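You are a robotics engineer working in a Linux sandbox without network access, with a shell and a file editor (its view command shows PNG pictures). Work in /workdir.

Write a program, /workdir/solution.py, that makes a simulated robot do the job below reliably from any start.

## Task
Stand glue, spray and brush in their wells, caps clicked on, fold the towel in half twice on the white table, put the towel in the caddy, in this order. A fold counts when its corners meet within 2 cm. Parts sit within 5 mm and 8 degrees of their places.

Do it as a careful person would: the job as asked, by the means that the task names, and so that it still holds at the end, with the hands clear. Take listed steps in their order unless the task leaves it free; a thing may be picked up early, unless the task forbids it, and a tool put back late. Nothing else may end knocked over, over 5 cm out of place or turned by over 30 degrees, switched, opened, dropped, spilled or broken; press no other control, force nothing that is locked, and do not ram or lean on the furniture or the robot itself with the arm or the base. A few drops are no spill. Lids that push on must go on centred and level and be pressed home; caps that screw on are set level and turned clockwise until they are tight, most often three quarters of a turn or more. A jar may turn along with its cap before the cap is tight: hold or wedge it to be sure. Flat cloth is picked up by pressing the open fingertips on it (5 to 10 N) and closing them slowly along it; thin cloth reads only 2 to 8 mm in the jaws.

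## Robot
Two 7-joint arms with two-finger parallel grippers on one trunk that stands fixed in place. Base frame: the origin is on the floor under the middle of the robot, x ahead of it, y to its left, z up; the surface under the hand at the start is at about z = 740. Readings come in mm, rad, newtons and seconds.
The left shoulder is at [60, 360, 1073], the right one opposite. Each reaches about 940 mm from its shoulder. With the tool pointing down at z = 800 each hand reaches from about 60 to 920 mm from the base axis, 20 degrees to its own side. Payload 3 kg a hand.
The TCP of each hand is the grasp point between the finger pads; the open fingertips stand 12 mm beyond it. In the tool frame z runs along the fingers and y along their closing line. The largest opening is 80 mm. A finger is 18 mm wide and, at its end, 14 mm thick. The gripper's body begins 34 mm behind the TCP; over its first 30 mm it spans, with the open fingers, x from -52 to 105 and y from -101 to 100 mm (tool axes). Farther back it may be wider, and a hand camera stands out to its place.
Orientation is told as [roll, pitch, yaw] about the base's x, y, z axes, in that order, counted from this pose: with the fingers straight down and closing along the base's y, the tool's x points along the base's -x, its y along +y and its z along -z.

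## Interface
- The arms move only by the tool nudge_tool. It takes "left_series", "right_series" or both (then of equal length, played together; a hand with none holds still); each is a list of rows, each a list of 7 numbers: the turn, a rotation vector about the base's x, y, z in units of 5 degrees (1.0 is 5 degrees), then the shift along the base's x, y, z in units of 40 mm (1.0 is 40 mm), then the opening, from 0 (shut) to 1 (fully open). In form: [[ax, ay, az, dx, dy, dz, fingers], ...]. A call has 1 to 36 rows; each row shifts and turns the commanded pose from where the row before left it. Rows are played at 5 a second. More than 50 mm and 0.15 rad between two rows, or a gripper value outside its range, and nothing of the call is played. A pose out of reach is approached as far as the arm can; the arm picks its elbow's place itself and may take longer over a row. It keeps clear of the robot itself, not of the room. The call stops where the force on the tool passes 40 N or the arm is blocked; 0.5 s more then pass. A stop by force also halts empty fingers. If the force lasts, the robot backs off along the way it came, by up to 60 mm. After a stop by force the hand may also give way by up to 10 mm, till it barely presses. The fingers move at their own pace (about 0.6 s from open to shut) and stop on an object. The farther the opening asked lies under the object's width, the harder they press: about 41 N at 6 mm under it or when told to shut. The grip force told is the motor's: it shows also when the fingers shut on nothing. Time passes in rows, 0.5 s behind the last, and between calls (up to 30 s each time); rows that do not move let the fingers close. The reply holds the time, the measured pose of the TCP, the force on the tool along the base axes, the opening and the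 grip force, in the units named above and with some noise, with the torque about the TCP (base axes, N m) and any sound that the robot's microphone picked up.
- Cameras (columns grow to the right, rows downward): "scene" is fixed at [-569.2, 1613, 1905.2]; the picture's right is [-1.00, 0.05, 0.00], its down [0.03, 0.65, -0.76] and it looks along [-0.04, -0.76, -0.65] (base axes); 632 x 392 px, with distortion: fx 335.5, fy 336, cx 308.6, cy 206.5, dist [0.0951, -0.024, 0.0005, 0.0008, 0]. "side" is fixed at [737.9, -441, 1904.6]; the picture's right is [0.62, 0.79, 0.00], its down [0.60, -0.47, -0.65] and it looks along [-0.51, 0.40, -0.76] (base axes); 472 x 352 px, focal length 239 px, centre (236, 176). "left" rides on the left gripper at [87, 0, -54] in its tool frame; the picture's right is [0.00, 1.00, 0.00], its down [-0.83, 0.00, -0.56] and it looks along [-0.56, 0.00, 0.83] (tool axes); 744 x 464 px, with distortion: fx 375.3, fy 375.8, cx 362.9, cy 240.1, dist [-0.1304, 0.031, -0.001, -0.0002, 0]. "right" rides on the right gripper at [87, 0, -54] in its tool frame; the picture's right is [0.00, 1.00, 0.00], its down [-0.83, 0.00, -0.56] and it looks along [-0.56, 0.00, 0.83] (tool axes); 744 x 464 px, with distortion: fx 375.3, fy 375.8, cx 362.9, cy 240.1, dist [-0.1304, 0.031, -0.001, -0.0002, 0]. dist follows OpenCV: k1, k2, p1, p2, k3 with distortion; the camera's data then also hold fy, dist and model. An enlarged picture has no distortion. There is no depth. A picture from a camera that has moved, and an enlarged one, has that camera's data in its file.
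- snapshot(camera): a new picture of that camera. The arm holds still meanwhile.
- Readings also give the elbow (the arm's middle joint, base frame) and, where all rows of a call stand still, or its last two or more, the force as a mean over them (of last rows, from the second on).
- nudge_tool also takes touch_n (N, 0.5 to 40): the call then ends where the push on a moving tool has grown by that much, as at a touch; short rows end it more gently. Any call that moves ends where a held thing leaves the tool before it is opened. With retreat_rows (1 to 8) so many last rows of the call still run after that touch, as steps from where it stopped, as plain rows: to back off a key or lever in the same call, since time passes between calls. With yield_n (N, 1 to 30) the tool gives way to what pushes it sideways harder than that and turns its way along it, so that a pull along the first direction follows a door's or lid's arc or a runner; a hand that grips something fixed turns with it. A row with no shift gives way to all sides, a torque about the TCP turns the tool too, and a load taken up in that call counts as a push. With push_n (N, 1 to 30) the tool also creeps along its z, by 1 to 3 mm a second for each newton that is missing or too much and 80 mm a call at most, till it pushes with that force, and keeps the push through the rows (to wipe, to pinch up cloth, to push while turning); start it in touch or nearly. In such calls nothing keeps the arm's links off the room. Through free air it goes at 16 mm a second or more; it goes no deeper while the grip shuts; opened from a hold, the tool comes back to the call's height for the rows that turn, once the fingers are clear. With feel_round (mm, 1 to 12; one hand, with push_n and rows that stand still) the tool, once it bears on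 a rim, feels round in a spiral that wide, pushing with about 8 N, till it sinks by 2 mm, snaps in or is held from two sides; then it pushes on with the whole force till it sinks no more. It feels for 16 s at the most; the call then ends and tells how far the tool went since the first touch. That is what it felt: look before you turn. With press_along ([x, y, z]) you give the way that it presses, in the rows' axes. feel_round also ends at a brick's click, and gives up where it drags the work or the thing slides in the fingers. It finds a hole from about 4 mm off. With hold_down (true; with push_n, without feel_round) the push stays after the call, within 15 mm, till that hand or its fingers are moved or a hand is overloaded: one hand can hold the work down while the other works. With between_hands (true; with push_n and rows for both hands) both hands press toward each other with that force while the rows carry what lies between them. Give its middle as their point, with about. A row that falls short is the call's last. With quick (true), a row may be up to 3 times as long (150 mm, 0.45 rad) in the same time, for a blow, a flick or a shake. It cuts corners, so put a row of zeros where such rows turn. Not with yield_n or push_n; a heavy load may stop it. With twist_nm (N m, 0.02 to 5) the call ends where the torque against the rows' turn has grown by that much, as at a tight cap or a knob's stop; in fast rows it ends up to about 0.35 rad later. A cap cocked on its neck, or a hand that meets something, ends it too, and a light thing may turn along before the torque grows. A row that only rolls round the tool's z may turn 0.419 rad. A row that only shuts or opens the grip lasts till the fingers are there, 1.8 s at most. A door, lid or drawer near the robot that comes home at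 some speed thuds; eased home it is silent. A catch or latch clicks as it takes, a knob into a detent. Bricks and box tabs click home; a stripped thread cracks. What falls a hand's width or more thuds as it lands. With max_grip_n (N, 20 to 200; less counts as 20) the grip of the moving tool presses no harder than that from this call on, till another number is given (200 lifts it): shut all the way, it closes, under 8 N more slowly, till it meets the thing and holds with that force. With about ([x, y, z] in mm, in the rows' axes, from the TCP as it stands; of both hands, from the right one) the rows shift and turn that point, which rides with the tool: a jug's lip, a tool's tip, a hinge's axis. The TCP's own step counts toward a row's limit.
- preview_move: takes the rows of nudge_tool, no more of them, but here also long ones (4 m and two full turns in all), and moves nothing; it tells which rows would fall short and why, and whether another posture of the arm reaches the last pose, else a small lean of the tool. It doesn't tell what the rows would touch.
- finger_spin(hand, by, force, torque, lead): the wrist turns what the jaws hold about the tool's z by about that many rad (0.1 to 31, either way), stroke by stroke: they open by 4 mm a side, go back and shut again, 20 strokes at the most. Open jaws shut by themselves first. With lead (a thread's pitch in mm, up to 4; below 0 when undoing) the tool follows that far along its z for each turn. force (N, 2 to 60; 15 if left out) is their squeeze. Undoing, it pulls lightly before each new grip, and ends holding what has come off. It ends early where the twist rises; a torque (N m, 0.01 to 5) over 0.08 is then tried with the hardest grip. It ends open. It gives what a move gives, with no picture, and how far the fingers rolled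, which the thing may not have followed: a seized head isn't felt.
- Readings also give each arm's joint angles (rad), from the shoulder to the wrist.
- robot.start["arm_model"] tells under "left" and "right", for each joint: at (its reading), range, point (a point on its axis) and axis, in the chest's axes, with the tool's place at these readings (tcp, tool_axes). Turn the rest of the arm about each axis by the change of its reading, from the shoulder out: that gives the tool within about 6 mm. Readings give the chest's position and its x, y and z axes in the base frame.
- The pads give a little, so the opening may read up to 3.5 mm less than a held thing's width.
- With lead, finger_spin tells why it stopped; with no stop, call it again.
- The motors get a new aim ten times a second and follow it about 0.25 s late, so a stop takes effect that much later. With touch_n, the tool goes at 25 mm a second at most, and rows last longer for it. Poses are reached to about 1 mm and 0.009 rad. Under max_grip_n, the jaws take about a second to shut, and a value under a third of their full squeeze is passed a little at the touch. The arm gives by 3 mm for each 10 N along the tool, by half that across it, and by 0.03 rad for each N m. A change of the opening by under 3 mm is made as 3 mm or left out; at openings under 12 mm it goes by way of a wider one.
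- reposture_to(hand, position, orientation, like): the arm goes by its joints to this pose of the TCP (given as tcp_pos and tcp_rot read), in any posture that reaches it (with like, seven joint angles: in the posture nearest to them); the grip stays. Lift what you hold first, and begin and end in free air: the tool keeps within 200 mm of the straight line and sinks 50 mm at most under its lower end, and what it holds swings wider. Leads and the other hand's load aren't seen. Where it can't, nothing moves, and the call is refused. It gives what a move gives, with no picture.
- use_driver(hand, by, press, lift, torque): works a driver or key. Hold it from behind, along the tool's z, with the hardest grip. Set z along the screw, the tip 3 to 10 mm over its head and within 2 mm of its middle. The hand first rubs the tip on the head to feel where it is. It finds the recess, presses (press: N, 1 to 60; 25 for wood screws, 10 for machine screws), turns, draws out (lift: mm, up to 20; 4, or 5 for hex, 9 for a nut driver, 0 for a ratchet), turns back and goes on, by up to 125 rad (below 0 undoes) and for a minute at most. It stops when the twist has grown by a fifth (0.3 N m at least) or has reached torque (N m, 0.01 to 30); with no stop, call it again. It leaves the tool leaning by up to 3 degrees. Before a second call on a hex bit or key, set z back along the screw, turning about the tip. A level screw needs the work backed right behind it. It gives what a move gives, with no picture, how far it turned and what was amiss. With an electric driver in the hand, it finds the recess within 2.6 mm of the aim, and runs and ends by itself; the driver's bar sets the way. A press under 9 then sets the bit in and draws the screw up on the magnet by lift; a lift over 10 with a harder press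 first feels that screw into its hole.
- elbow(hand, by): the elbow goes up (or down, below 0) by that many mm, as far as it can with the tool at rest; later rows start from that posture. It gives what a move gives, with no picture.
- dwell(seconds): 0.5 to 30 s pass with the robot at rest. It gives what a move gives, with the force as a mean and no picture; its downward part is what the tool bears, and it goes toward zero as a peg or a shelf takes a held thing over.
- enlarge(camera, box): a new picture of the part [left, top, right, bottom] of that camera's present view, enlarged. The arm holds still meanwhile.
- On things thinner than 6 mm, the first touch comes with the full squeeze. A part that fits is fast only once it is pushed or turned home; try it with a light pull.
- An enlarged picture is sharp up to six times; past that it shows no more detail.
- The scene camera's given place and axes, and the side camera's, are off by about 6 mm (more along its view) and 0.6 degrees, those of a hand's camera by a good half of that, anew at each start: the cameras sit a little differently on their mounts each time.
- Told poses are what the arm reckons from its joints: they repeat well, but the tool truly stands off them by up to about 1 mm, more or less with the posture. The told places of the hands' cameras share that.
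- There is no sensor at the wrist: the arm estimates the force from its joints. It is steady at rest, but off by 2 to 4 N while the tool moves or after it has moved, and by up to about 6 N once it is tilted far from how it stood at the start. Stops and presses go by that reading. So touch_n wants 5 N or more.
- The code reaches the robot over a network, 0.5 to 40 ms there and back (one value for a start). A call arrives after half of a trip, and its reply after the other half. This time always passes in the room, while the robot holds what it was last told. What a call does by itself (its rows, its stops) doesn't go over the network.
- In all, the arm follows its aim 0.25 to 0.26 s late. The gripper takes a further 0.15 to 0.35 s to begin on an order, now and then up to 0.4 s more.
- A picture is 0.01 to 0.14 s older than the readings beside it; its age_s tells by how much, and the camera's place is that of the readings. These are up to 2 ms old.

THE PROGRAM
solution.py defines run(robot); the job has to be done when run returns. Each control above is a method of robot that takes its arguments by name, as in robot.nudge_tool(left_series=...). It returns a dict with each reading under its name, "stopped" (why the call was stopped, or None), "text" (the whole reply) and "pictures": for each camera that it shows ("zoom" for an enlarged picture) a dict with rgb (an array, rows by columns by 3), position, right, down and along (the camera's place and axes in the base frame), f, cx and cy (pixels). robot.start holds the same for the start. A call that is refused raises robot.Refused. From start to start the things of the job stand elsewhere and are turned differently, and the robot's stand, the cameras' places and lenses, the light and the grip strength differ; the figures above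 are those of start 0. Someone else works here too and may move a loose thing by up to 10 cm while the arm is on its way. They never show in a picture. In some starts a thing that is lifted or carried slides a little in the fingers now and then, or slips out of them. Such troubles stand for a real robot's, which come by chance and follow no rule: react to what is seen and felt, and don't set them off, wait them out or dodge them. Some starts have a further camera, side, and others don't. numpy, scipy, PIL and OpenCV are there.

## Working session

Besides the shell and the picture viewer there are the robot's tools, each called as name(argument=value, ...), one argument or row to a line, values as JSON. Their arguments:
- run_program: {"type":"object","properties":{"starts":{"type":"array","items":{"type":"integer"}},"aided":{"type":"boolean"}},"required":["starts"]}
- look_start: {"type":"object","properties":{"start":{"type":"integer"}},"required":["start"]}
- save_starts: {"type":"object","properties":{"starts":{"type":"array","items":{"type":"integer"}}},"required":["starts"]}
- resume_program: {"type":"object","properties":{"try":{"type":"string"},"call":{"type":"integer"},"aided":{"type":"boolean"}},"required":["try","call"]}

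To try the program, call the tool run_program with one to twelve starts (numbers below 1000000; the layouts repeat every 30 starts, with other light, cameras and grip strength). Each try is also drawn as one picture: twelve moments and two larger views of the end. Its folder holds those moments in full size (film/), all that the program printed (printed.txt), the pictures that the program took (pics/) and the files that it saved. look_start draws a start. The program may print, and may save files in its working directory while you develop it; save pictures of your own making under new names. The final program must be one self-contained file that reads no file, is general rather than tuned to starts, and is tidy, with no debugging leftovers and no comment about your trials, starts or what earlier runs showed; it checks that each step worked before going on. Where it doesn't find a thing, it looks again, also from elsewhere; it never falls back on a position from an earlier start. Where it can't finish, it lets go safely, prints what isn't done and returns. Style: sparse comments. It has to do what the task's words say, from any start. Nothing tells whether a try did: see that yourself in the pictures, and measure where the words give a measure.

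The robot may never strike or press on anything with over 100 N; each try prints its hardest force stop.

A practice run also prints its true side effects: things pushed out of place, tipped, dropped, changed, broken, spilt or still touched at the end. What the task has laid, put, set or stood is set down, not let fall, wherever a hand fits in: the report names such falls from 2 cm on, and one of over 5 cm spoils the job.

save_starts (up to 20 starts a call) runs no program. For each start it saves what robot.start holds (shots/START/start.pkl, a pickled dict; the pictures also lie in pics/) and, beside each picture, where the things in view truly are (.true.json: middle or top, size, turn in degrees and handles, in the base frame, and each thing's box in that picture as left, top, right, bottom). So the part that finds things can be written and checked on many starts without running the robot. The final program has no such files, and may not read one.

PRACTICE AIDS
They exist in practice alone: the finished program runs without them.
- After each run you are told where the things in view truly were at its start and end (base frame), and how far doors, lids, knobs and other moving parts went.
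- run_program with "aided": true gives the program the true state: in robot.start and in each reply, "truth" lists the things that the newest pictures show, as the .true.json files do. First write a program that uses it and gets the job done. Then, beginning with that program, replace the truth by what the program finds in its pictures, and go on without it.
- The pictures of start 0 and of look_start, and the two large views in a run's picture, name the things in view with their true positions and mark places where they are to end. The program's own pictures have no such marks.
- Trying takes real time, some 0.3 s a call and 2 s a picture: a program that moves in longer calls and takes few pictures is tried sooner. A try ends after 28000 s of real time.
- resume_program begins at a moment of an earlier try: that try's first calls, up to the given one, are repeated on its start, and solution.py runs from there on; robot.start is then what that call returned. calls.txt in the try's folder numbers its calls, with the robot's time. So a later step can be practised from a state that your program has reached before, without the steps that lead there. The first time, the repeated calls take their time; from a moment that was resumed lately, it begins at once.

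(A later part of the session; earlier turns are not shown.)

```bash
cd /workdir; grep '^#' runs/113_start47/log.txt | sed -n 97,108p | cut -c1-330; echo; grep -n 'draw out spray' runs/113_start48/log.txt; awk '/draw out spray/{f=1} f{print; n++} n>12{exit}' runs/113_start48/log.txt | cut -c1-330
```

```text
#97 snapshot w0.7 {'camera': 'scene'}
#98 nudge_tool w1.5 t102.6 | L [509.9, 42.1, 850.8] r[-1, 76, -117] F[-0.9, 0.2, -0.6] w15.5 g22
#99 nudge_tool w0.8 t103.5 | L [508.4, 43.5, 843.4] r[1, 76, -115] F[-0.8, -0.2, -1.0] w15.5 g22
#100 nudge_tool w0.7 t104.2 | L [508.3, 43.6, 837.4] r[0, 76, -115] F[-0.7, 0.4, -0.6] w15.5 g22
#101 snapshot w0.8 {'camera': 'scene'}
#102 nudge_tool w1.1 t105.7 | L [508.6, 43.1, 816.4] r[0, 76, -115] F[-0.9, -0.4, -0.1] w0.0 g17 !! stopped in row 6 (left hand): the held thing left the tool; the commanded pose is now the measured one
#103 dwell w0.8 t106.7 | L [508.7, 43.0, 816.4] r[0, 76, -115] F[-0.8, -0.1, -0.6] w0.0 g17 | R [329.9, -560.3, 1020.7] r[0, 0, 0] F[-0.8, -0.3, 0.8] w80.1 g0
#104 snapshot w1.2 {'camera': 'left'}
#105 snapshot w0.6 {'camera': 'side'}
#106 nudge_tool w1.5 t108.3 | L [508.1, 43.4, 909.6] r[0, 76, -116] F[-0.2, 0.6, -1.1] w0.0 g17
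#107 preview_move w0.1 every row is in reach
#108 nudge_tool w1.9 t111.6 | L [559.2, 166.3, 1047.8] r[0, 0, -40] F[-1.6, -1.2, -0.2] w80.1 g0

342:NOTE draw out spray
NOTE draw out spray
#161 preview_move w0.5 every row is in reach
#162 nudge_tool w1.9 t176.7 | L [593.6, 139.2, 807.6] r[0, 0, -42] F[-0.3, 2.0, 0.0] w0.0 g18
#163 nudge_tool w2.0 t179.0 | L [594.1, 139.3, 789.2] r[0, 0, -42] F[-0.6, 0.5, -0.5] w0.0 g18 !! stopped in row 9 (left hand): the force on the tool changed by as much as was asked; the commanded pose now lies on the row's line, as far along as the tool got
#164 nudge_tool w1.3 t180.1 | L [595.1, 132.8, 789.3] r[0, 0, -42] F[-4.5, 2.4, 2.3] w2.5 g0 !! stopped in row 4 (left hand): the force on the tool passed its limit at 40 N (the readings are from after the stop); the commanded pose is now the measured one
#165 nudge_tool w1.5 t182.1 | L [595.8, 133.0, 909.5] r[0, 0, -42] F[-1.2, 1.4, -0.3] w0.0 g0
#166 preview_move w0.1 every row is in reach
#167 nudge_tool w0.9 t183.6 | L [555.7, 156.1, 1082.0] r[0, 0, -80] F[-0.4, 2.6, 0.6] w79.8 g0 J[1.3, -0.1, -0.9] E350
#168 dwell w0.5 t184.6 | L [555.9, 156.6, 1082.3] r[0, 0, -80] F[-0.2, 2.3, -0.1] w79.8 g0 J[1.3, -0.1, -0.9] E348 | R [329.6, -560.1, 1020.3] r[0, 0, 0] F[1.6, -0.1, -0.9] w79.9 g0
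#169 snapshot w1.0 {'camera': 'left'}
#170 preview_move w0.2 every row is in reach
#171 nudge_tool w1.3 t187.4 | L [660.1, 101.0, 1082.4] r[0, 0, -155] F[-2.4, 1.5, -0.9] w79.8 g0
#172 dwell w0.6 t188.4 | L [660.1, 101.1, 1082.3] r[0, 0, -155] F[-2.1, 1.6, -0.7] w79.8 g0 | R [329.6, -560.0, 1020.3] r[0, 0, 0] F[1.9, -0.5, 0.6] w79.9 g0
```

```bash
cd /workdir; cat src/f_towel.py
```

```text
# ---------------------------------------------------------------- the towel's outline

WIDTH = 315.0
PRESS = 751.0


class Tip:
    """A point of the outline that juts out, with the two straight stretches that leave it."""

    def __init__(self, border, k):
        self.p, self.arms, self.runs, middles, wobble = border[k], [], [], [], []
        for way in (1, -1):
            side = border[(k + way * np.arange(6, 345)) % len(border)]
            middle = side[:30].mean(0)
            arm = np.linalg.svd(side[:30] - middle)[2][0]
            arm *= np.sign(arm @ (middle - self.p))
            wobble.append(np.std((side[:30] - middle) @ np.cross(arm, UP)))
            bends = [abs((side[:n] - side[0]) @ np.cross(unit(side[n] - side[0]), UP)).max() > 2.5 + n / 60
                     for n in range(20, len(side), 4)]
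            self.runs.append(side[16 + 4 * (bends + [True]).index(True)] - self.p)
            self.arms.append(arm)
            middles.append(middle)
        self.angle = (heading(self.arms[1]) - heading(self.arms[0])) % 360
        along = np.linalg.lstsq(np.c_[self.arms[0], -self.arms[1]], middles[1] - middles[0], rcond=None)[0]
        self.blunt = np.linalg.norm(border - middles[0] - along[0] * self.arms[0], axis=1).min()
        self.wobble = max(wobble)
        self.chance = (0.1 + 0.85 * math.exp(-((self.angle - 90) / 15) ** 2) * math.exp(-(self.wobble / 2.5) ** 2))

    def normal(self, k):
        return np.cross(self.arms[k], UP) * (1 - 2 * k)

    def holds(self):
        """Places to nip it, each with the way out over the edge and its worth."""
        out = -unit(self.arms[0] + self.arms[1])
        along = 18 / math.tan(math.radians(min(self.angle, 100) / 2))
        beside = [(self.p + along * self.arms[k], self.normal(k), 1.0) for k in (0, 1)]
        return beside + [(self.p - 4 * out, out, 0.85)]


class Sheet:
    """The towel's outline on the table, counter-clockwise in steps of a millimetre."""

    def __init__(self, chart, blob, whole):
        self.whole, self.area = whole, blob.sum() * chart.cell ** 2 / WIDTH ** 2
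        self.middle = at(chart.place(np.argwhere(blob).mean(0)[::-1])[0], 0)
        line = ndimage.gaussian_filter1d(np.pad(chart.place(outline(blob)), ((0, 0), (0, 1))), 1.5, axis=0, mode="wrap")
        way = np.r_[0, np.cumsum(np.linalg.norm(np.diff(line, axis=0), axis=1))]
        self.border = np.column_stack([np.interp(np.arange(way[-1]), way, column) for column in line.T])
        ahead, behind = (np.roll(self.border, k, 0) - self.border for k in (-22, 22))
        bend = np.degrees(np.arctan2(behind[:, 1], behind[:, 0]) - np.arctan2(ahead[:, 1], ahead[:, 0])) % 360
        sharpest = (bend == ndimage.minimum_filter1d(bend, 41, mode="wrap")) & (bend < 145)
        self.tips = [Tip(self.border, k) for k in np.flatnonzero(sharpest)]
        self.box = np.pad(cv2.boxPoints(cv2.minAreaRect(self.border[:, :2].astype(np.float32))), ((0, 0), (0, 1))).astype(float)
        self.sides = np.sort([norm(self.box[k] - self.box[1]) for k in (0, 2)])
        self.corners = np.array([self.border[np.argmax(self.border @ (b - self.box.mean(0)))] for b in self.box])

    def squared(self, corner):
        """Where the straight parts of the two sides that lead to a corner would meet."""
        k = np.linalg.norm(self.border - corner, axis=1).argmin()
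        lines = [cv2.fitLine(self.border[(k + way * np.arange(22, 110)) % len(self.border), :2].astype(np.float32),
                             cv2.DIST_L1, 0, 0.01, 0.01)[:, 0] for way in (1, -1)]
        along = np.linalg.lstsq(np.c_[lines[0][:2], -lines[1][:2]], lines[1][2:] - lines[0][2:], rcond=None)[0]
        return at(lines[0][2:] + along[0] * lines[0][:2], 0)

    def ends(self, way):
        """The far and the near corners along a way, each by the hand on whose side it lies."""
        corners = sorted(map(self.squared, self.corners), key=lambda p: -p @ way)
        return [dict(zip(HANDS, sorted(pair, key=lambda p: p @ np.cross(way, UP)))) for pair in (corners[:2], corners[2:])]

    def axis(self, wish):
        """The direction of a side that comes nearest to the wished one."""
        return max((unit(a - b) for a, b in zip(self.box, np.roll(self.box, 1, 0))), key=lambda way: way @ wish)

    def lengthwise(self):
        way = unit(max((self.box[k] - self.box[1] for k in (0, 2)), key=norm))
        return way if way[1] > 0 else -way

    def blunt(self):
        """How far each corner falls short of the rectangle round the towel."""
        return np.linalg.norm(self.box - self.corners, axis=1)

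    def shear(self):
        far, near = self.ends(self.axis(vec(1, 0, 0)))
        return sum(near[h] - far[h] for h in HANDS) @ unit(far["left"] - far["right"] + near["left"] - near["right"]) / 2

    def shaped(self, folds, slack=1.0):
        """Whether it has the size of a towel with so many even folds."""
        sides = WIDTH / vec(1 + (folds > 0), 1 + (folds > 1))
        return (abs(self.sides - sides - 1.5).max() < 9 * slack and self.area * 2 ** folds > 1 - 0.07 * slack
                and self.blunt().max() < 45 * slack)


def find_sheet(view, far, z=TABLE + 2, reach=400):
    chart = Chart(view.eye[:2] - reach, (min(view.eye[0] + reach, far), view.eye[1] + reach), 1.0)
    level = chart.points(z)
    orange = view.sample(255 * (view.tones["orange"] & view.open).astype(np.uint8), level) > 127
    found = blobs(cv2.morphologyEx(orange.astype(np.uint8), cv2.MORPH_CLOSE, np.ones((3, 3))), 6000)
    if not found:
        return None
    unseen = ndimage.binary_dilation(view.sample(view.open.astype(np.uint8), level) == 0, iterations=4)
    return Sheet(chart, ndimage.binary_fill_holes(found[0]), not (unseen & found[0]).any())


# ---------------------------------------------------------------- handling the towel

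def nip_axes(out, side, tilt=0.0, dip=3.0):
    """Fingers closing across an edge that faces `out`, the outer one lower, the camera to the left (1) or right (-1)."""
    return turn(np.cross(UP, out), dip) @ tool(heading(out) - 90 * side, tilt)


def gap(poses, opening=44):
    """The least distance between the two hands."""
    left, right = (p + hand_points(opening) @ axes.T for p, axes in poses.values())
    return cKDTree(left).query(right, distance_upper_bound=60)[0].min()


def abreast(middle, across, span, tilts, turns=(0, 0)):
    """Both hands with their cameras outward; `across` is the heading from the right one to the left one."""
    return {h: (middle + SIDE[h] * toward(across) * span / 2, tool(across - 180 * (h == "left") + turns[k], tilts[k]))
            for k, h in enumerate(HANDS)}


def raised(poses, z, apart=0.0):
    middle = np.mean([p for p, _ in poses.values()], 0)
    return {h: (at(p + apart * unit(p - middle), z), axes) for h, (p, axes) in poses.items()}


class Folder:
    def __init__(self, bench):
        self.bench, self.rig = bench, bench.rig
        self.place = vec(bench.near + 220, -230, 0)
        self.start = max(bench.near + 20, 372)
        self.side = next((y for y in range(70, -150, -5) if self.side_fits(y)), -150)
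        self.laid = False

    # ------------------------------------------------------------ room and reach

    def fits(self, h, p, axes, opening=44):
        if not (within_reach(h, p, axes) and within_reach(h, at(p, 860), axes)):
            return False
        skin = hand_points(opening)
        points = p + skin @ axes.T
        fingers = skin[:, 2] > -12
        return (self.bench.caddy.level(points[fingers], 8).max() == TABLE and points[fingers, 0].min() > self.bench.near + 2
                and self.bench.headroom(points[~fingers], self.bench.things(), 10) > 5)

    def side_fits(self, y):
        """Whether the towel's left side, and the left hand on it, stay clear of the caddy."""
        side = np.linspace((self.start - 20, y, PRESS), (self.start + WIDTH + 40, y, PRESS), 14)
        return self.bench.caddy.level(side, 22).max() == TABLE and all(
            self.bench.room((p + (0, 10, 12), tool(-90)), 44, self.bench.things(), 15) > 5 for p in side)

    def leaning(self, middle, across, span):
        """The least outward lean that keeps the wrists apart and the hands within reach."""
        least = np.clip((250 - span) / 8, 0, 17)
        options = [(-min(least + extra, 20), -least) for extra in (0, 6, 12, 18)]
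        return next((tilts for tilts in options if within_reach("left", *abreast(middle, across, span, tilts)["left"])), options[-1])

    def grips(self, h, holds, yaw, least):
        """Poses for nipping at one of the holds, each with its worth, the best first."""
        found = []
        for (p, out, worth), side in itertools.product(holds, (-1, 1)):
            change = abs(wrap(heading(out) - 90 * side - yaw))
            if change < 100:
                for tilt in (-least, -least - 9, -20):
                    pose = (at(p - 12 * out, PRESS - 0.1 * tilt), nip_axes(out, side, max(tilt, -20), 1))
                    if self.fits(h, *pose):
                        found.append((worth * (1 - (change / 200) ** 2), pose))
                        break
        return sorted(found, key=lambda grip: -grip[0])

    # ------------------------------------------------------------ looking and gripping

    def stand_by(self, h):
        p = vec(430, 280, 1000) if h == "left" else vec(450, -480, 980)
        if norm(self.rig.aim[h][0] - p) > 5:
            self.rig.travel(h, p, tool(-90 * SIDE[h]), FULL, height=930)

    def make_way(self, h):
        self.part()
        self.rig.straighten(OTHER[h])
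        self.stand_by(OTHER[h])
        self.rig.straighten(h)

    def look(self, height=500):
        self.make_way("right")
        around = itertools.cycle([(0, 0, 0), (0, -200, 0), (0, 200, 0)])
        for attempt in range(5):
            p = np.clip(self.place, (400, -450, 0), (620, 50, 0))
            view = self.bench.overlook("right", p, min(height + 60 * attempt, 600), 90 - 45 * (attempt % 3))
            sheet = find_sheet(view, self.bench.far)
            self.place = sheet.middle if sheet else vec(self.bench.near + 220, -230, 0) + next(around)
            if sheet and sheet.whole:
                draw_sheet(self.rig, view, sheet)  #D
                return sheet
        raise Failed("the towel was not found")

    def approach(self, poses):
        return self.rig.glide(raised(poses, 890, 25)) + [raised(poses, 815)]

    def go(self, legs, **options):
        stop = self.rig.play(legs, **options)
        if stop:
            raise Failed(f"the hands were stopped: {stop}")

    def press(self, poses, jaw, force=8):
        """Sets the open fingertips on the cloth with about 8 N."""
        rig = self.rig
        self.go(self.approach(poses) + [{h: (p + 14 * UP, None, jaw) for h, (p, _) in poses.items()} | {"speed": 100}])
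        lag = {h: np.clip(rig.aim[h][0] - rig.pos(h), -2, 2) for h in poses}
        free = {h: rig.force(h)[2] for h in poses}
        rig.play([{h: (p + lag[h] + 3.5 * UP,) for h, (p, _) in poses.items()}], speed=30)
        push = {h: rig.force(h)[2] - free[h] for h in poses}
        rig.play([{h: (rig.aim[h][0] + (0.3 * (push[h] - force) if push[h] > 4.5 else -1.1 - 0.3 * force) * UP,) for h in poses}], speed=25)
        X['before'] = {h: round(rig.force(h)[2] - free[h], 1) for h in poses}  #D

    def nip(self, poses, jaw=40, force=8):
        """Pinches the cloth up; returns whether every hand holds it."""
        rig = self.rig
        self.press(poses, jaw, force)
        rig.play([{h: (None, None, 0) for h in poses}], max_grip_n=40)
        rig.play([{h: (rig.aim[h][0] + 3 * UP, None, 0) for h in poses}, {**{h: () for h in poses}, "rows": 2}], max_grip_n=200)
        niplog(rig, poses, X['before'])  #D
        return self.holding(poses)

    def holding(self, hands):
        return all(self.rig.width(h) > 0.8 for h in hands)

    def let_go(self, hands, jaw=30, away=(0, 0, 0)):
        rig = self.rig
        rig.play([{h: (None, None, jaw) for h in hands}])
        rig.play([{h: (rig.aim[h][0] + away,) for h in hands},
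                  {h: (at(rig.aim[h][0] + away, max(rig.aim[h][0][2], 795)),) for h in hands}], speed=100)

    def part(self):
        """Takes the hands up and apart."""
        rig = self.rig
        if max(rig.aim[h][0][2] for h in HANDS) < 880:
            rig.play([{h: (p + (0, -40 * (h == "right"), 0), axes) for h, (p, axes) in raised(rig.aim, 890, 15).items()}])

    # ------------------------------------------------------------ spreading

    def drape(self, poses, length, end):
        """Draws the hanging cloth over the table toward the robot, then away from it, and leaves it there."""
        top = TABLE + length + 25
        x = max(end - length - 110, 280)
        self.rig.play([poses(590, top + 5), poses(590, top + 5) | {"rows": 4}, poses(530, top - 35), poses(450, top - 80),
                       poses(375, top - 150), poses(x + 40, top - 40), poses(x, top + 5)], speed=200)
        path = [(x + 40, top - 30), (x + 130, top - 50), (end - 55, 798), (end - 25, 778), (end, 768)]
        self.rig.play([poses(*point) for point in path], speed=220)
        self.let_go(poses(0, 0), away=(20, 0, 0))
        self.iron(lambda ahead, z: poses(end + 23 + ahead, z))

    def iron(self, poses, back=35):
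        """The front fingertip skims the cloth, turns over what is folded back from a crease, and presses it flat."""
        def tip(ahead, z, speed):
            return {h: (p + 5 * (axes[2, 2] + 1) ** 0.5 * UP, axes, 44) for h, (p, axes) in poses(ahead - 36, z).items()} | {"speed": speed}

        self.rig.play([tip(-back, 795, 150), tip(-back, 762, 100), tip(5 - back, 756.5, 30), tip(-8, 756.5, 40), tip(5, 758, 40),
                       tip(15, 753, 25), tip(15, 753, 25), tip(15, 815, 120)])

    def smooth(self, corner, out, blunt):
        """Strokes out a corner that is turned up."""
        for h in HANDS[::-1]:
            for _, (p, axes) in self.grips(h, [(corner - 22 * out, out, 1)], easy_yaw(h, corner), 0)[:1]:
                mark('smooth', [p])  #D
                self.make_way(h)
                self.go(self.approach({h: (p - 40 * out, axes)}))
                return self.iron(lambda ahead, z: {h: (at(corner + (ahead - 12) * out, z), axes)}, 1.45 * blunt + 3)

    def by_one(self, pose, **nip):
        """Hangs the towel from one place, which leaves a true corner trailing."""
        rig, end, y = self.rig, min(self.start + 440, self.bench.far - 85), self.side - WIDTH / 2
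        mark('one', [pose[0]])  #D
        if not self.nip({"right": pose}, **nip):
            self.let_go(["right"])
            return False
        rig.move("right", at(pose[0], 900))
        rig.play([{"right": pose} for pose in sweep("right", rig.aim["right"], (vec(420, y, 1080), tool(90)))])
        self.drape(lambda x, z: {"right": (vec(x, y, z), tool(90))}, 380, end)
        self.place, self.laid = vec(end - 210, y, 0), True
        return True

    def by_tip(self, sheet):
        for tip in sorted(sheet.tips, key=lambda tip: -tip.chance - norm(tip.p - sheet.middle) / 200):
            for _, pose in self.grips("right", tip.holds(), 50, 0)[:1]:
                return self.by_one(pose)
        raise Failed("no part of the towel can be gripped")

    def unfold(self, sheet):
        """Hangs a folded towel from the open corner of its top layer alone."""
        corner = min(sheet.corners, key=lambda p: p @ vec(2, -1, 0))
        p = at(corner + 42 * unit(sheet.middle - corner), PRESS + 2)
        return any(self.by_one((p, tool(90)), jaw=jaw, force=force) for jaw, force in ((30, 6), (40, 8)))

    def pairs(self, sheet):
        """Pairs of holds with how much nearer to flat the towel is likely to get by them."""
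        square = abs(sheet.sides - WIDTH).max() < 15 and sheet.area > 0.8
        chance = {tip: max(tip.chance, square * (0.9 - np.linalg.norm(sheet.box - tip.p, axis=1).min() / 80))
                  * (1 if not self.laid or tip.p[0] < sheet.middle[0] else 0.7) for tip in sheet.tips}
        for a, b in itertools.combinations(sheet.tips, 2):
            span = norm(a.p - b.p)
            joined = any(norm(one.p + run - other.p) < 25 for one, other in ((a, b), (b, a)) for run in one.runs)
            both = chance[a] * chance[b]
            worth = (0.25 * max(chance[a], chance[b]) + 0.05) * min(span / WIDTH, 1)
            if abs(span - WIDTH + 5) < 20 and (joined or square):
                worth += max(both, 0.4 * max(chance[a], chance[b]))
            else:
                worth += both * (0.15 if span > WIDTH + 15 else 0.5)
            yield worth, a.holds(), b.holds()
        for tip, k in itertools.product(sheet.tips, (0, 1)):
            length, along = norm(tip.runs[k]), unit(tip.runs[k])
            if 150 < length < WIDTH + 10:
                out = np.cross(along, UP) * (1 - 2 * k)
                yield 0.75 * chance[tip] * length / WIDTH, tip.holds(), [(tip.p + (length - 15) * along, out, 1.0)]

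    def best_pair(self, sheet):
        rig, found = self.rig, []
        for worth, *pair in self.pairs(sheet):
            for holds in (pair, pair[::-1]):
                line = holds[0][0][0] - holds[1][0][0]
                skew = wrap(heading(line) - 90)
                if norm(line) > 125 and abs(skew) < 108:
                    least = np.clip((250 - norm(line)) / 8, 0, 17)
                    grips = [self.grips(h, options, skew - 90 * SIDE[h], least) for h, options in zip(HANDS, holds)]
                    both = [(worth * a * b * (1 - (skew / 400) ** 2), {"left": left, "right": right})
                            for (a, left), (b, right) in itertools.product(*grips)]
                    found += sorted((each for each in both if gap(each[1]) > 18), key=lambda each: -each[0])[:3]
        for worth, poses in sorted(found, key=lambda pair: -pair[0])[:24]:
            if rig.can(self.approach(poses) + [poses] + self.hoist(poses), 120):
                log('  pair', round(worth, 2))  #D
                return poses
        return None

    def hoist(self, poses):
        """Legs that lift both hands from their holds to side by side over the free part of the table."""
        left, right = (p for p, _ in poses.values())
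        across, span = 90 + wrap(heading(left - right) - 90), norm(left - right)
        own = [angles(h, *poses[h]) for h in HANDS]
        middle = vec(430, self.side - max(span, WIDTH) / 2, 1060)
        first = np.r_[(left + right)[:2] / 2, 830, across, span, own[0][1], own[1][1],
                      wrap(own[0][0] - across + 180), wrap(own[1][0] - across)]
        last = np.r_[middle, 90, span, self.leaning(middle, 90, span), 0, 0]
        return [abreast(q[:3], q[3], q[4], q[5:7], q[7:]) for q in np.linspace(first, last, 4)]

    def by_pair(self, poses):
        """Lifts the towel by two holds, draws it taut between them and lays it down again."""
        rig = self.rig
        mark('two', [p for p, _ in poses.values()])  #D
        if not self.nip(poses):
            return self.let_go(HANDS)
        rig.play(self.hoist(poses), spin=0.12)
        middle, span = (rig.aim["left"][0] + rig.aim["right"][0]) / 2, norm(rig.aim["left"][0] - rig.aim["right"][0])
        last = np.r_[middle, 90, span, self.leaning(middle, 90, span)]
        rig.play([abreast(last[:3], 90, 1.45 * WIDTH, last[5:7])], touch_n=7)
        if not self.holding(HANDS): log('NOTE lost')  #D
        taut = norm(rig.pos("left") - rig.pos("right"))
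        log('TAUT', round(span), round(taut), rig.force('left'), rig.force('right'), rig.width('left'), rig.width('right'))  #D
        span = min(taut - 8, self.side - self.bench.right - 125)
        y = min(self.side - 15 - span / 2, max(self.side - WIDTH / 2 - 20, self.bench.right + 125 + span / 2))
        length = math.hypot(300, max(0, 290 - taut)) if taut < 340 else 260
        end = self.start + min(length - 10, 320)
        tilts = self.leaning(vec(end, y, 762), 90, span)
        rig.play([abreast(last[:3], 90, span, last[5:7])], speed=60)
        self.drape(lambda x, z: abreast(vec(x, y, z), 90, span, tilts), length, end)
        self.place, self.laid = vec(end - 135, y, 0), True

    def curl(self, sheet):
        """How far the near corners stand off the table: seen from low beyond, they jut out past the near edge."""
        way = sheet.axis(vec(1, 0, 0))
        axes = tool(heading(way) + 180, 0)
        pose = at(sheet.middle + min(230, 775 - sheet.middle[0]) * way, TABLE + 280) - axes @ LENS, axes
        if self.rig.reaches("right", self.rig.route("right", self.rig.aim["right"], pose, 900)):
            self.rig.travel("right", *pose, FULL, height=900)
            seen = find_sheet(self.rig.look("right"), self.bench.far, reach=520)
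            if seen:
                corners = sorted(seen.corners, key=lambda p: p @ way)[:2]
                log('CURL', [round((seen.squared(p) - p) @ way, 1) for p in sorted(corners, key=lambda p: -p[1])], 'shear', round(sheet.shear()), seen.whole)  #D
                return max((seen.squared(p) - p) @ way for p in corners)
        log('NOTE no curl view')  #D
        return 0.0

    def spread(self, sheet):
        """Works on the towel until it lies flat and open, with the corners that will end on top lying down."""
        stroked, flaws = False, 0
        for attempt in range(28):
            flat, blunt = sheet.shaped(0), sheet.blunt()
            cornered = flat and blunt.max() < (15 if attempt < 16 else 22)
            if cornered and self.curl(sheet) < 6 + 1.5 * flaws and abs(sheet.shear()) < 11 + 2 * flaws:
                return sheet
            flaws += cornered
            stroked = flat and not (cornered or stroked)
            if stroked:
                for corner, short in zip(sheet.box[blunt >= 15], blunt[blunt >= 15]):
                    self.smooth(corner, unit(corner - sheet.middle), short)
            elif poses := self.best_pair(sheet):
                self.by_pair(poses)
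            else:
                self.by_tip(sheet)
            sheet = self.look()
        raise Failed("the towel could not be spread out")
```

```bash
cd /workdir; cat src/g_fold.py src/h_carry.py src/i_run.py; cat dev/d2.py dev/full.py dev/tl.sh dev/mk.sh
```

```text
    # ------------------------------------------------------------ folding

    def midline(self, sheet, way, insets):
        """Middle, heading and length of the line across `way` that halves the towel, less an inset at each end."""
        far, near = sheet.ends(way)
        left, right = ((far[h] + near[h]) / 2 for h in HANDS)
        left, right = left + insets[0] * unit(right - left), right + insets[1] * unit(left - right)
        return (left + right) / 2, heading(left - right) % 360, norm(left - right)

    def lay(self, span, tilts, y, rolls=(25, 45), beyond=35):
        """Legs that let the hanging halves down beyond the table's edge and draw them over it, which straightens their hems."""
        edge = self.bench.near
        end = max(edge + 240, 550)
        path = [(edge + 140, 930, 0.5), (edge - beyond, 930, 1), *[(edge - beyond, 930, 1)] * 3, (edge - beyond, 825, 1),
                (edge + 110, 815, 1), (edge + 150, 810, 0.9), (end - 62, 795, 0.45), (end - 22, 772, 0.2), (end, 762, 0)]
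        return [{h: (p, turn((0, 1, 0), part * roll) @ axes)
                 for roll, (h, (p, axes)) in zip(rolls, abreast(vec(x, y, z), 90, span, tilts).items())} for x, z, part in path]

    def lane_fits(self, legs):
        """Whether the left hand, and the cloth's side beside it, pass the caddy."""
        poses = [leg["left"] for leg in legs]
        between = [pose for a, b in zip(poses, poses[1:]) for pose in sweep("left", a, b, 3)]
        side = np.linspace(at(poses[1][0], PRESS), at(poses[-1][0], PRESS), 14) + (20, 18, 0)
        return (self.bench.caddy.level(side, 18).max() == TABLE
                and all(self.bench.room(pose, 30, self.bench.things(), 12) > 5 for pose in between))

    def lane(self, *lay):
        return next((y for y in np.arange(70 - lay[0] / 2, -400, -10) if self.lane_fits(self.lay(*lay[:2], y, *lay[2:]))), -400)

    def fold(self, middle, across, span, lean):
        """Lifts the towel by its midline, turns it parallel to the table's edge and lays it down; tells if both hands kept it."""
        rig = self.rig
        top, over = at(middle, 930), vec(480, self.lane(span, lean), 930)
        self.go([abreast(top, across, span, lean) | {"speed": 110}]
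                + [abreast(top + f * (over - top), across + f * (90 - across), span, lean)
                   for f in np.linspace(0, 1, 2 + int(abs(across - 90) / 16))[1:]], speed=130, spin=0.11)
        log('HANG', [rig.width(h) for h in HANDS]); rel(rig, 'hang')  #D
        kept = self.holding(HANDS)
        options = itertools.product((35, 22, 10), ((25, 45), (45, 45), (10, 55)), (lean, (lean[0] / 2, 1.2 * lean[1]), (-20, lean[1])))
        lays = (self.lay(span, tilts, self.lane(span, tilts, rolls, beyond), rolls, beyond) for beyond, rolls, tilts in options)
        legs = next((legs for legs in lays if rig.can(legs, 40)), None) or self.lay(span, lean, over[1])
        log('  lane', round(legs[0]['left'][0][1] - span / 2), [angles(h, *legs[1][h]).round().tolist() for h in HANDS], 'beyond', round(self.bench.near - legs[1]['left'][0][0]))  #D
        stop = rig.play(legs, speed=130, spin=0.11) if kept else True
        if stop:
            rig.play(legs[-4:], speed=130, spin=0.11)
        log('LAID', stop); rel(rig, 'laid')  #D
        kept = self.holding(HANDS)
        self.place = (rig.aim["left"][0] + rig.aim["right"][0]) / 2 - (70, 0, 0)
        self.let_go(HANDS, 30, (10, 0, 0))
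        return kept

    def hover(self, poses, jaw):
        """Stops just over the poses; returns for each hand where to aim and the force that it reads in free air."""
        rig = self.rig
        self.go(self.approach(poses) + [{h: (p + 14 * UP, None, jaw) for h, (p, _) in poses.items()} | {"speed": 100}])
        return {h: (p + np.clip(rig.aim[h][0] - rig.pos(h), -2, 2), rig.force(h)[2]) for h, (p, _) in poses.items()}

    def bear(self, h, p, free, force):
        """Sets the fingertips on the cloth with a force."""
        rig = self.rig
        if p is not None:
            rig.move(h, p + UP, speed=30)
        for _ in range(3):
            surplus = rig.force(h)[2] - free - force
            if abs(surplus) < 2:
                break
            rig.shift(h, 0.36 * surplus * UP, speed=25)

    def first_fold(self, sheet):
        middle, across, span = self.midline(sheet, sheet.axis(vec(1, 0, 0)), (16, 16))
        poses = abreast(at(middle, PRESS), across, span, (0, 0))
        mark('fold1', [p for p, _ in poses.values()]); c = tc(self.rig)  #D
        if not self.nip(poses, 44):
            self.let_go(HANDS)
            return False
        kept = self.fold(middle, across, span, (0, 0))
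        pairlog(self.rig, c, across)  #D
        return kept

    def second_fold(self, sheet):
        """The right hand takes the folded side; the left one bites the open side until its opening tells of both layers."""
        rig, lean = self.rig, (-19, -19)
        middle, across, span = self.midline(sheet, sheet.lengthwise(), (38, 12))
        poses = abreast(at(middle, PRESS + 3), across, span, lean)
        mark('fold2', [p for p, _ in poses.values()]); c = tc(self.rig)  #D
        marks = self.hover(poses, 44)
        self.bear("right", *marks["right"], 11)
        rig.grip("right", 0, max_grip_n=20)
        rig.shift("right", 18 * UP, speed=40)
        take(rig, c, 'right')  #D
        self.bear("left", *marks["left"], 12)
        for attempt in range(4):
            rig.grip("left", 0, max_grip_n=20)
            take(rig, c, 'left')  #D
            down = {h: (rig.aim[h][0],) for h in HANDS}
            rig.play([abreast(at(middle, 775), across, span, lean)], speed=60)
            take(rig, c, 'up'); rig.call('snapshot', camera='left')  #D
            if 3.2 < rig.width("left") < 8 or attempt == 3:
                break
            rig.play([down], speed=40)
            rig.grip("left", 44)
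            self.bear("left", None, marks["left"][1], 12)
        kept = self.fold(middle, across, span, lean)
        rel(rig, 'PACKET')  #D
        return kept

    def run(self):
        sheet = self.look()
        for _ in range(4):
            sheet = self.spread(sheet)
            log('FLAT at call', _N[0], self.rig.read['time'])  #D
            for folds, fold in enumerate((self.first_fold, self.second_fold), 1):
                kept = fold(sheet)
                sheet = self.look(420)
                log('FOLDED', folds, 'at call', _N[0], kept, sheet.shaped(folds), sheet.sides.round(), round(sheet.area, 3), sheet.blunt().round())  #D
                if not (kept and sheet.shaped(folds)):
                    break
            else:
                return
            if sheet.shaped(folds, 4) and self.unfold(sheet):
                sheet = self.look()
        raise Failed("the towel could not be folded evenly")


# ---------------------------------------------------------------- bringing the folded towel into the tray

NIP = 89.0
# Ways in from the caddy's -x side, each with a cost: x, y of the packet's middle and the heading of its closed corner.
HOME = (-8, -14, 45)
ENTRIES = [
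    (0, [(-208, -218, 45), HOME]),
    (100, [(-250, -55, 0), (-105, -55, 5), (-45, -45, 28), HOME]),
    (300, [(-45, -250, 90), (-45, -115, 85), (-33, -55, 62), HOME]),
    (200, [(-215, 45, -60), (-165, -15, -38), (-95, -45, -5), (-40, -38, 25), HOME]),
]


def steps(track):
    """A track of (x, y, heading) in steps of at most 25 mm and 8 degrees."""
    parts = [np.linspace(a, b, 2 + int(max(norm((b - a)[:2]) / 25, abs(b[2] - a[2]) / 8)))[1:] for a, b in zip(track, track[1:])]
    return np.vstack([track[:1], *parts])


def square(state, half=81.0):
    return np.array([at(state, TABLE) + half * 2 ** 0.5 * toward(state[2] + a) for a in range(0, 360, 90)])


def eased(h, p, axes):
    """The pose, leaning toward or away from the shoulder just as far as the reach asks."""
    across = np.cross(at(p - shoulder(h), 0), UP)
    poses = ((p, turn(across, lean) @ axes) for lean in sorted(range(-24, 31, 2), key=abs))
    return next((pose for pose in poses if 230 < stretch(h, *pose) < 660), (p, axes))


class Carrier:
    """Moves the twice-folded towel without hanging it up, which would part its corners."""

    def __init__(self, folder):
        self.folder, self.bench, self.rig = folder, folder.bench, folder.rig
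        self.state = vec(*folder.place[:2], -45)

    def look(self):
        """Finds the packet anew, keeping track of its closed corner."""
        for height in (330, 430, 560):
            p = at(self.state, TABLE + height)
            h = "left" if p[1] > -20 else "right"
            self.folder.make_way(h)
            yaws = heading(p - shoulder(h)) - SIDE[h] * vec(0, 45, 90, 135)
            yaw = min(yaws, key=lambda yaw: abs(stretch(h, p - tool(yaw, 25) @ LENS, tool(yaw, 25)) - 480))
            view = self.bench.overlook(h, p, height, yaw)
            sheet = find_sheet(view, self.bench.far + 60, min(self.bench.caddy.level(p), FLOOR) + 5)
            if sheet:
                middle = sheet.box.mean(0)
                self.state = vec(*middle[:2], self.state[2] + wrap(heading(sheet.box[0] - sheet.box[1]) + 45 - self.state[2], 90))
                if sheet.whole:
                    draw_sheet(self.rig, view, sheet); log('STATE', self.state.round(), 'local', self.bench.caddy.local(middle)[:2].round(), round(wrap(self.state[2] - self.bench.caddy.pose[2]))); rel(self.rig, 'look')  #D
                    return sheet
        raise Failed("the folded towel was not found")

    def free(self, h, pose, opening, wrist):
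        skin = hand_points(opening)
        body = pose[0] + skin[skin[:, 2] < -12] @ pose[1].T
        return within_reach(h, *pose, wrist) and stretch(h, *pose) < 672 and self.bench.headroom(body, self.bench.things(), 6) > 2

    def prefix(self, h, poses, opening, wrist=155):
        """How many of the poses the hand can go through."""
        yaws = [angles(h, *pose)[0] for pose in poses]
        return next((k for k, pose in enumerate(poses)
                     if abs(yaws[k] - yaws[max(k - 1, 0)]) > 90 or not self.free(h, pose, opening, wrist)), len(poses))

    # ------------------------------------------------------------ sliding under two fingertips

    def way_to(self, goal):
        """A track on the table that keeps the packet off the caddy."""
        caddy, start = self.bench.caddy, self.state
        goal = vec(*goal[:2], start[2] + wrap(goal[2] - start[2]))
        track = np.linspace(start, goal, 12)
        for state in track[1:-1]:
            away = unit(at(state, 0) - caddy.place((0, 30, 0)))[:2]
            while caddy.level(np.vstack([np.linspace(a, b, 6) for a, b in zip(square(state), np.roll(square(state), 1, 0))]), 14).max() > TABLE:
                state[:2] += 4 * away
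        return steps(track)

    def slide(self, track):
        """Slides the packet as far along the track as one hold allows."""
        rig, z = self.rig, min(self.bench.caddy.level(at(track[0], 0)), FLOOR) + 18
        options = []
        for h, yaw, tilt in itertools.product(HANDS, range(0, 360, 30), (0, 15, 28)):
            poses = [(at(state, z - 0.02 * tilt), tool(yaw + state[2] - track[0, 2], tilt)) for state in track]
            count = self.prefix(h, poses, FULL)
            if count > 1:
                strain = max(abs(stretch(h, *pose) - 470) / 200 + abs(angles(h, *pose)[0] - easy_yaw(h, pose[0])) / 150 for pose in poses[:count])
                options.append((3 * count / len(track) + 2 * (count == len(track)) - tilt / 30 - strain / 3, h, poses[:count]))
        for _, h, poses in sorted(options, key=lambda option: -option[0])[:12]:
            self.folder.make_way(h)
            if rig.can(self.folder.approach({h: poses[0]}) + [{h: pose} for pose in poses[::2] + poses[-1:]]):
                log('SLIDE', h, len(poses), len(track), angles(h, *poses[0]).round(), angles(h, *poses[-1]).round())  #D
                mark = self.folder.hover({h: poses[0]}, FULL)[h]
                self.folder.bear(h, *mark, 8)
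                offset = rig.aim[h][0] - poses[0][0]
                rig.play([{h: (p + offset, axes)} for p, axes in poses[1:]], speed=130)
                rig.move(h, at(rig.aim[h][0], 890), speed=150)
                self.state = track[len(poses) - 1].copy()
                return
        raise Failed("the folded towel is out of reach")

    # ------------------------------------------------------------ drawing it over the rim

    def draw_poses(self, track, yaw, tilt, lean):
        """The left hand on the packet's closed corner: nipping, along the track, and setting down clear of the wells."""
        def hold(state, z, tilt):
            return at(state, z) + NIP * toward(state[2]), tool(state[2] + yaw, tilt)

        p, axes = hold(track[0], 16, tilt)
        along = [eased("left", *hold(state, 800, lean * np.clip(1.8 - norm((state - track[-1])[:2]) / 90, 0, 1))) for state in track[1:]]
        return [(p + self.bench.caddy.level(p) * UP, axes), *along, eased("left", *hold(track[-1], FLOOR + 18 - lean / 12, lean))]

    def entries(self):
        """The ways into the tray that the hand can follow, the best first."""
        bench, caddy, found = self.bench, self.bench.caddy, []
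        for (cost, way), mirror in itertools.product(ENTRIES, (1, -1)):
            track = steps(np.array([(*caddy.place((mirror * x, y, 0))[:2], caddy.pose[2] + 90 + mirror * (a - 90)) for x, y, a in way]))
            approach = self.way_to(track[0])
            corners = np.vstack([square(state)[:, 0] for state in np.vstack([approach, track])])
            beyond = np.maximum([bench.near - corners.min(), 3 * (corners.max() - bench.far - 15), track[0, 1] - caddy.pose[1] - 40], 0).sum()
            length = np.linalg.norm(np.diff(approach[:, :2], axis=0), axis=1).sum()
            for tilt, askew, lean in itertools.product((0, 12, -12, 24), (0, 12, -12), (-12, 0)):
                grip = (90 * mirror + askew, tilt, lean)
                poses = self.draw_poses(track, *grip)
                if self.prefix("left", poses, 52, 163) == len(poses):
                    found.append((length + 8 * beyond + 10 * abs(tilt) + 5 * abs(askew) + cost, track, grip))
                    break
        log('ENTRIES', [(round(f[0]), caddy.local(at(f[1][0], 0))[:2].round().tolist(), *f[2:]) for f in sorted(found, key=lambda entry: entry[0])[:4]])  #D
        return [entry[1:] for entry in sorted(found, key=lambda entry: entry[0])]

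    def draw_in(self, track, grip):
        rig, folder, h = self.rig, self.folder, "left"
        start = self.state + (0, 0, track[0, 2] - self.state[2] - wrap(track[0, 2] - self.state[2]))
        track = track + np.clip(np.linspace(1, -1, len(track)), 0, 1)[:, None] * (start - track[0])
        first, *poses, (end, axes) = self.draw_poses(track, *grip)
        folder.make_way(h)
        folder.bear(h, *folder.hover({h: first}, 52)[h], 11)
        rig.grip(h, 0, max_grip_n=40)
        rig.move(h, at(first[0], 795) + 8 * toward(start[2]), speed=80, max_grip_n=200)
        rel(rig, 'nipped')  #D
        if not folder.holding([h]):
            return folder.let_go([h])
        stop = rig.play([{h: pose} for pose in poses], speed=125)
        rel(rig, 'dragged')  #D
        if stop or not folder.holding([h]):
            log('NOTE drag', stop)  #D
            self.state = track[np.linalg.norm([p - rig.pos(h) for p, _ in poses], axis=1).argmin()].copy()
            return folder.let_go([h])
        slope = abs(axes[2, 1])
        rig.move(h, end + max(10, 20 * slope) * UP, axes, speed=50)
        if slope < 0.1:
            folder.bear(h, end, rig.force(h)[2], 7)
        rig.grip(h, 48)
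        rig.move(h, at(end, 890), speed=120)
        self.state = track[-1].copy()

    def run(self):
        self.folder.make_way("left")
        self.bench.measure_caddy("left")
        caddy, sheet = self.bench.caddy, self.look()
        for track, grip in self.entries()[:1]:
            for _ in range(10):
                off = np.linalg.norm(track[:, :2] - self.state[:2], axis=1)
                if (caddy.level(sheet.border) > TABLE).mean() > 0.12:
                    self.draw_in(track[min(off.argmin(), len(track) - 2):], grip)
                elif off[0] < 15 and abs(wrap(self.state[2] - track[0, 2])) < 12:
                    log('STAGED at call', _N[0])  #D
                    self.draw_in(track, grip)
                else:
                    self.slide(self.way_to(track[0]))
                sheet = self.look()
                if abs(caddy.local(sheet.border)[:, :2]).max() < 109:
                    return sheet
        raise Failed("the towel could not be brought into the tray")


# ---------------------------------------------------------------- the job

def withdraw(rig):
    """Sets down what the hands still hold and takes them clear."""
    for h in HANDS:
        rig.sync(h)
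        if rig.jaw[h] < 1:
            rig.move(h, at(rig.aim[h][0], PRESS), touch_n=7)
            rig.grip(h, rig.width(h) + 20)
    rig.play([{h: (at(p, max(p[2], 910)),) for h, (p, _) in rig.aim.items()}], speed=100)
    for h in HANDS:
        rig.park(h)


def run(robot):
    rig = Rig(robot)
    bench = Bench(rig)
    due = ["standing glue, spray and brush in their wells, caps on", "folding the towel twice", "putting the towel in the caddy"]
    try:
        rig.travel("left", vec(430, 280, 1000), tool(-90), FULL, height=930)
        rig.look("left")
        bench.measure_table()
        Stower(bench).run()
        log('STOWED at call', _N[0], rig.read['time'])  #D
        due.pop(0)
        folder = Folder(bench)
        folder.run()
        due.pop(0)
        packet = Carrier(folder).run()
        log('IN TRAY', packet.sides.round(), round(packet.area, 3), packet.blunt().round(), rig.read['time'])  #D
        if not packet.shaped(2, 1.5):
            raise Failed("its folds have shifted")
        due.pop(0)
    except (Failed, robot.Refused) as trouble:
        log('FAILED', trouble)  #D
        print(f"Not done: {'; '.join(due)} ({trouble}).")
    try:
        withdraw(rig)
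    except (Failed, robot.Refused) as trouble:
        print(f"The hands are not clear: {trouble}.")
I = lambda v: np.round(v).astype(int).tolist()
def tc(g):
    if 'truth' not in g.robot.start: return None
    g.call('snapshot', camera='scene'); return np.array(LAST['towel']['own_corners'])
def spread(c):
    d = c[:, None] - c; return 'spread %.0f / %.0f' % (np.linalg.norm(d[..., :2], axis=2).max(), np.linalg.norm(d, axis=2).max())
def rel(g, note):
    c = tc(g)
    if c is None: return
    m = np.median(c, axis=0); log('REL', note, spread(c), [I(q - at(m, 740)) for q in c], [g.width(h) for h in HANDS])
def pairlog(g, c0, across):
    if c0 is None: return
    c = tc(g); o = np.argsort(-c0 @ toward(across)); w = toward(across - 90)
    log('STRIP top-bottom', [I(c[min(p, key=lambda k: c0[k] @ w)] - c[max(p, key=lambda k: c0[k] @ w)]) for p in (o[:2], o[2:])])
def take(g, c0, note):
    if c0 is None: return log('TAKE', [g.width(h) for h in HANDS])
    c = tc(g); m = c0[:, 1].mean(); o = sorted(range(4), key=lambda k: (c0[k, 1] > m, -c0[k, 2]))
    log('TAKE', note, [I([c[k, 0] - c0[k, 0], (c[k, 1] - c0[k, 1]) * np.sign(m - c0[k, 1]), c[k, 2] - 740]) for k in o], [g.width(h) for h in HANDS], [round(g.force(h)[2]) for h in HANDS])
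def zoomat(g, p, note, cam='scene', r=45):
    v = View(g.call('snapshot', camera=cam)['pictures'][cam]); u = v.project(p)
    z = g.call('enlarge', camera=cam, box=[int(u[0] - r), int(u[1] - .62 * r), int(u[0] + r), int(u[1] + .62 * r)])['pictures']['zoom']['rgb']; cv2.imwrite('pic_%03d_%s_zoom.png' % (_N[0], note), z[..., ::-1])
def resumed(robot):
    g = Rig(robot); g.read = g.call('dwell', seconds=0.5); g.call('snapshot', camera='scene'); robot.start['truth'] = []
    for h in HANDS: g.sync(h); g.jaw[h] = g.width(h) if g.width(h) > 12 else 0
    b = true_bench(g); t = LAST['white tableT']['top']; b.near, b.far, b.right = t[0] - 398, t[0] + 180, t[1] - 338
    b.loose = {}; b.done = set(ORDER)
    return g, b
SH = {'k': 0}
def draw_sheet(rig, view, sheet):
    ch = Chart(sheet.middle[:2] - 250, sheet.middle[:2] + 250, 1.0)
    im = view.sample(view.rgb, ch.points(742)).copy()
    def ix(p): i = ch.index(p); return int(i[1]), int(i[0])
    for t in sheet.tips:
        p = t.p; cv2.circle(im, ix(p), 3, (0, 255, 0), 2); cv2.putText(im, '%d' % (100 * t.chance), (ix(p)[0] - 35, ix(p)[1] + 15), 0, 0.6, (0, 120, 0), 2)
        for r in t.runs:
            if norm(r) > 120: cv2.line(im, ix(p), ix(p + r), (0, 255, 255), 1)
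    c = corners(rig, fresh=False)
    for k, q in enumerate(c if c is not None else ()):
        cv2.circle(im, ix(q), 4, (0, 0, 255), 2); cv2.putText(im, '%d:%d' % (k, q[2] - 740), (ix(q)[0] + 5, ix(q)[1]), 0, 0.6, (0, 0, 255), 2)
    cv2.putText(im, '%.2f %dx%d' % (sheet.area, *sheet.sides), (270, 490), 0, 0.8, (255, 255, 0), 2)
    SH.update(im=im, ix=ix, k=SH['k'] + 1); mark('', [])
    log('SHEET', SH['k'], 'area %.2f' % (sheet.area), np.round(sheet.sides), sheet.middle[:2].round(), np.linalg.norm(sheet.box - sheet.corners, axis=1).round())
def mark(note, pts):
    for p in pts: cv2.circle(SH['im'], SH['ix'](p), 8, (255, 0, 255), 2)
    cv2.putText(SH['im'], note, (10, 490), 0, 0.8, (255, 255, 0), 2)
    cv2.imwrite('top_%02d.jpg' % SH['k'], SH['im'][..., ::-1])
    if note: log('ACT', note)
def true_bench(g):
    b = Bench(g)
    for t in g.robot.start['truth']: LAST[t['name'] + ('T' if 'top' in t else '')] = t
    if 'caddyT' not in LAST or 'white tableT' not in LAST: g.call('snapshot', camera='scene')
    c = LAST['caddyT']; b.caddy = Caddy((*c['top'][:2], c['yaw']))
    for n in ('glue', 'spray'):
        t = LAST.get(TN[n])
        if t: b.loose[n] = Thing(n, at(t['centre'], 744))
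    b.done = {'glue', 'spray', 'brush', 'glue cap', 'spray cap'}; b.loose = {k + '_': v for k, v in b.loose.items()}
    return b
X = {}
def niplog(rig, poses, before): log('NIP', {h[0]: float(v) for h, v in before.items()}, [(rig.width(h), rig.read[h + '_grip_force']) for h in poses])

_job = run
def run(robot):
    try: _job(robot)
    except Exception:
        import traceback; log('CRASH', traceback.format_exc()[-600:].replace('\n', ' | '))
#!/bin/bash
cd /workdir; for d in runs/${1}_start${2:-*}; do echo "== $d"; grep -E "^(STOWED|FLAT|FOLDED|STRIP|REL (PACK|look|nipped|dragged)|TAKE|IN TRAY|FAILED|CRASH|NOTE|TROUBLE|SLIDE|STAGED|LAID [^N]|  lane|ACT smooth|ENTRIES|CURL|STATE)" $d/log.txt | cut -c1-${W:-150}; done
#!/bin/bash
cd /workdir; cat src/*.py dev/dbg.py $(for n in "$@"; do echo dev/$n.py; done) > solution.py; python3 dev/lint.py solution.py
```

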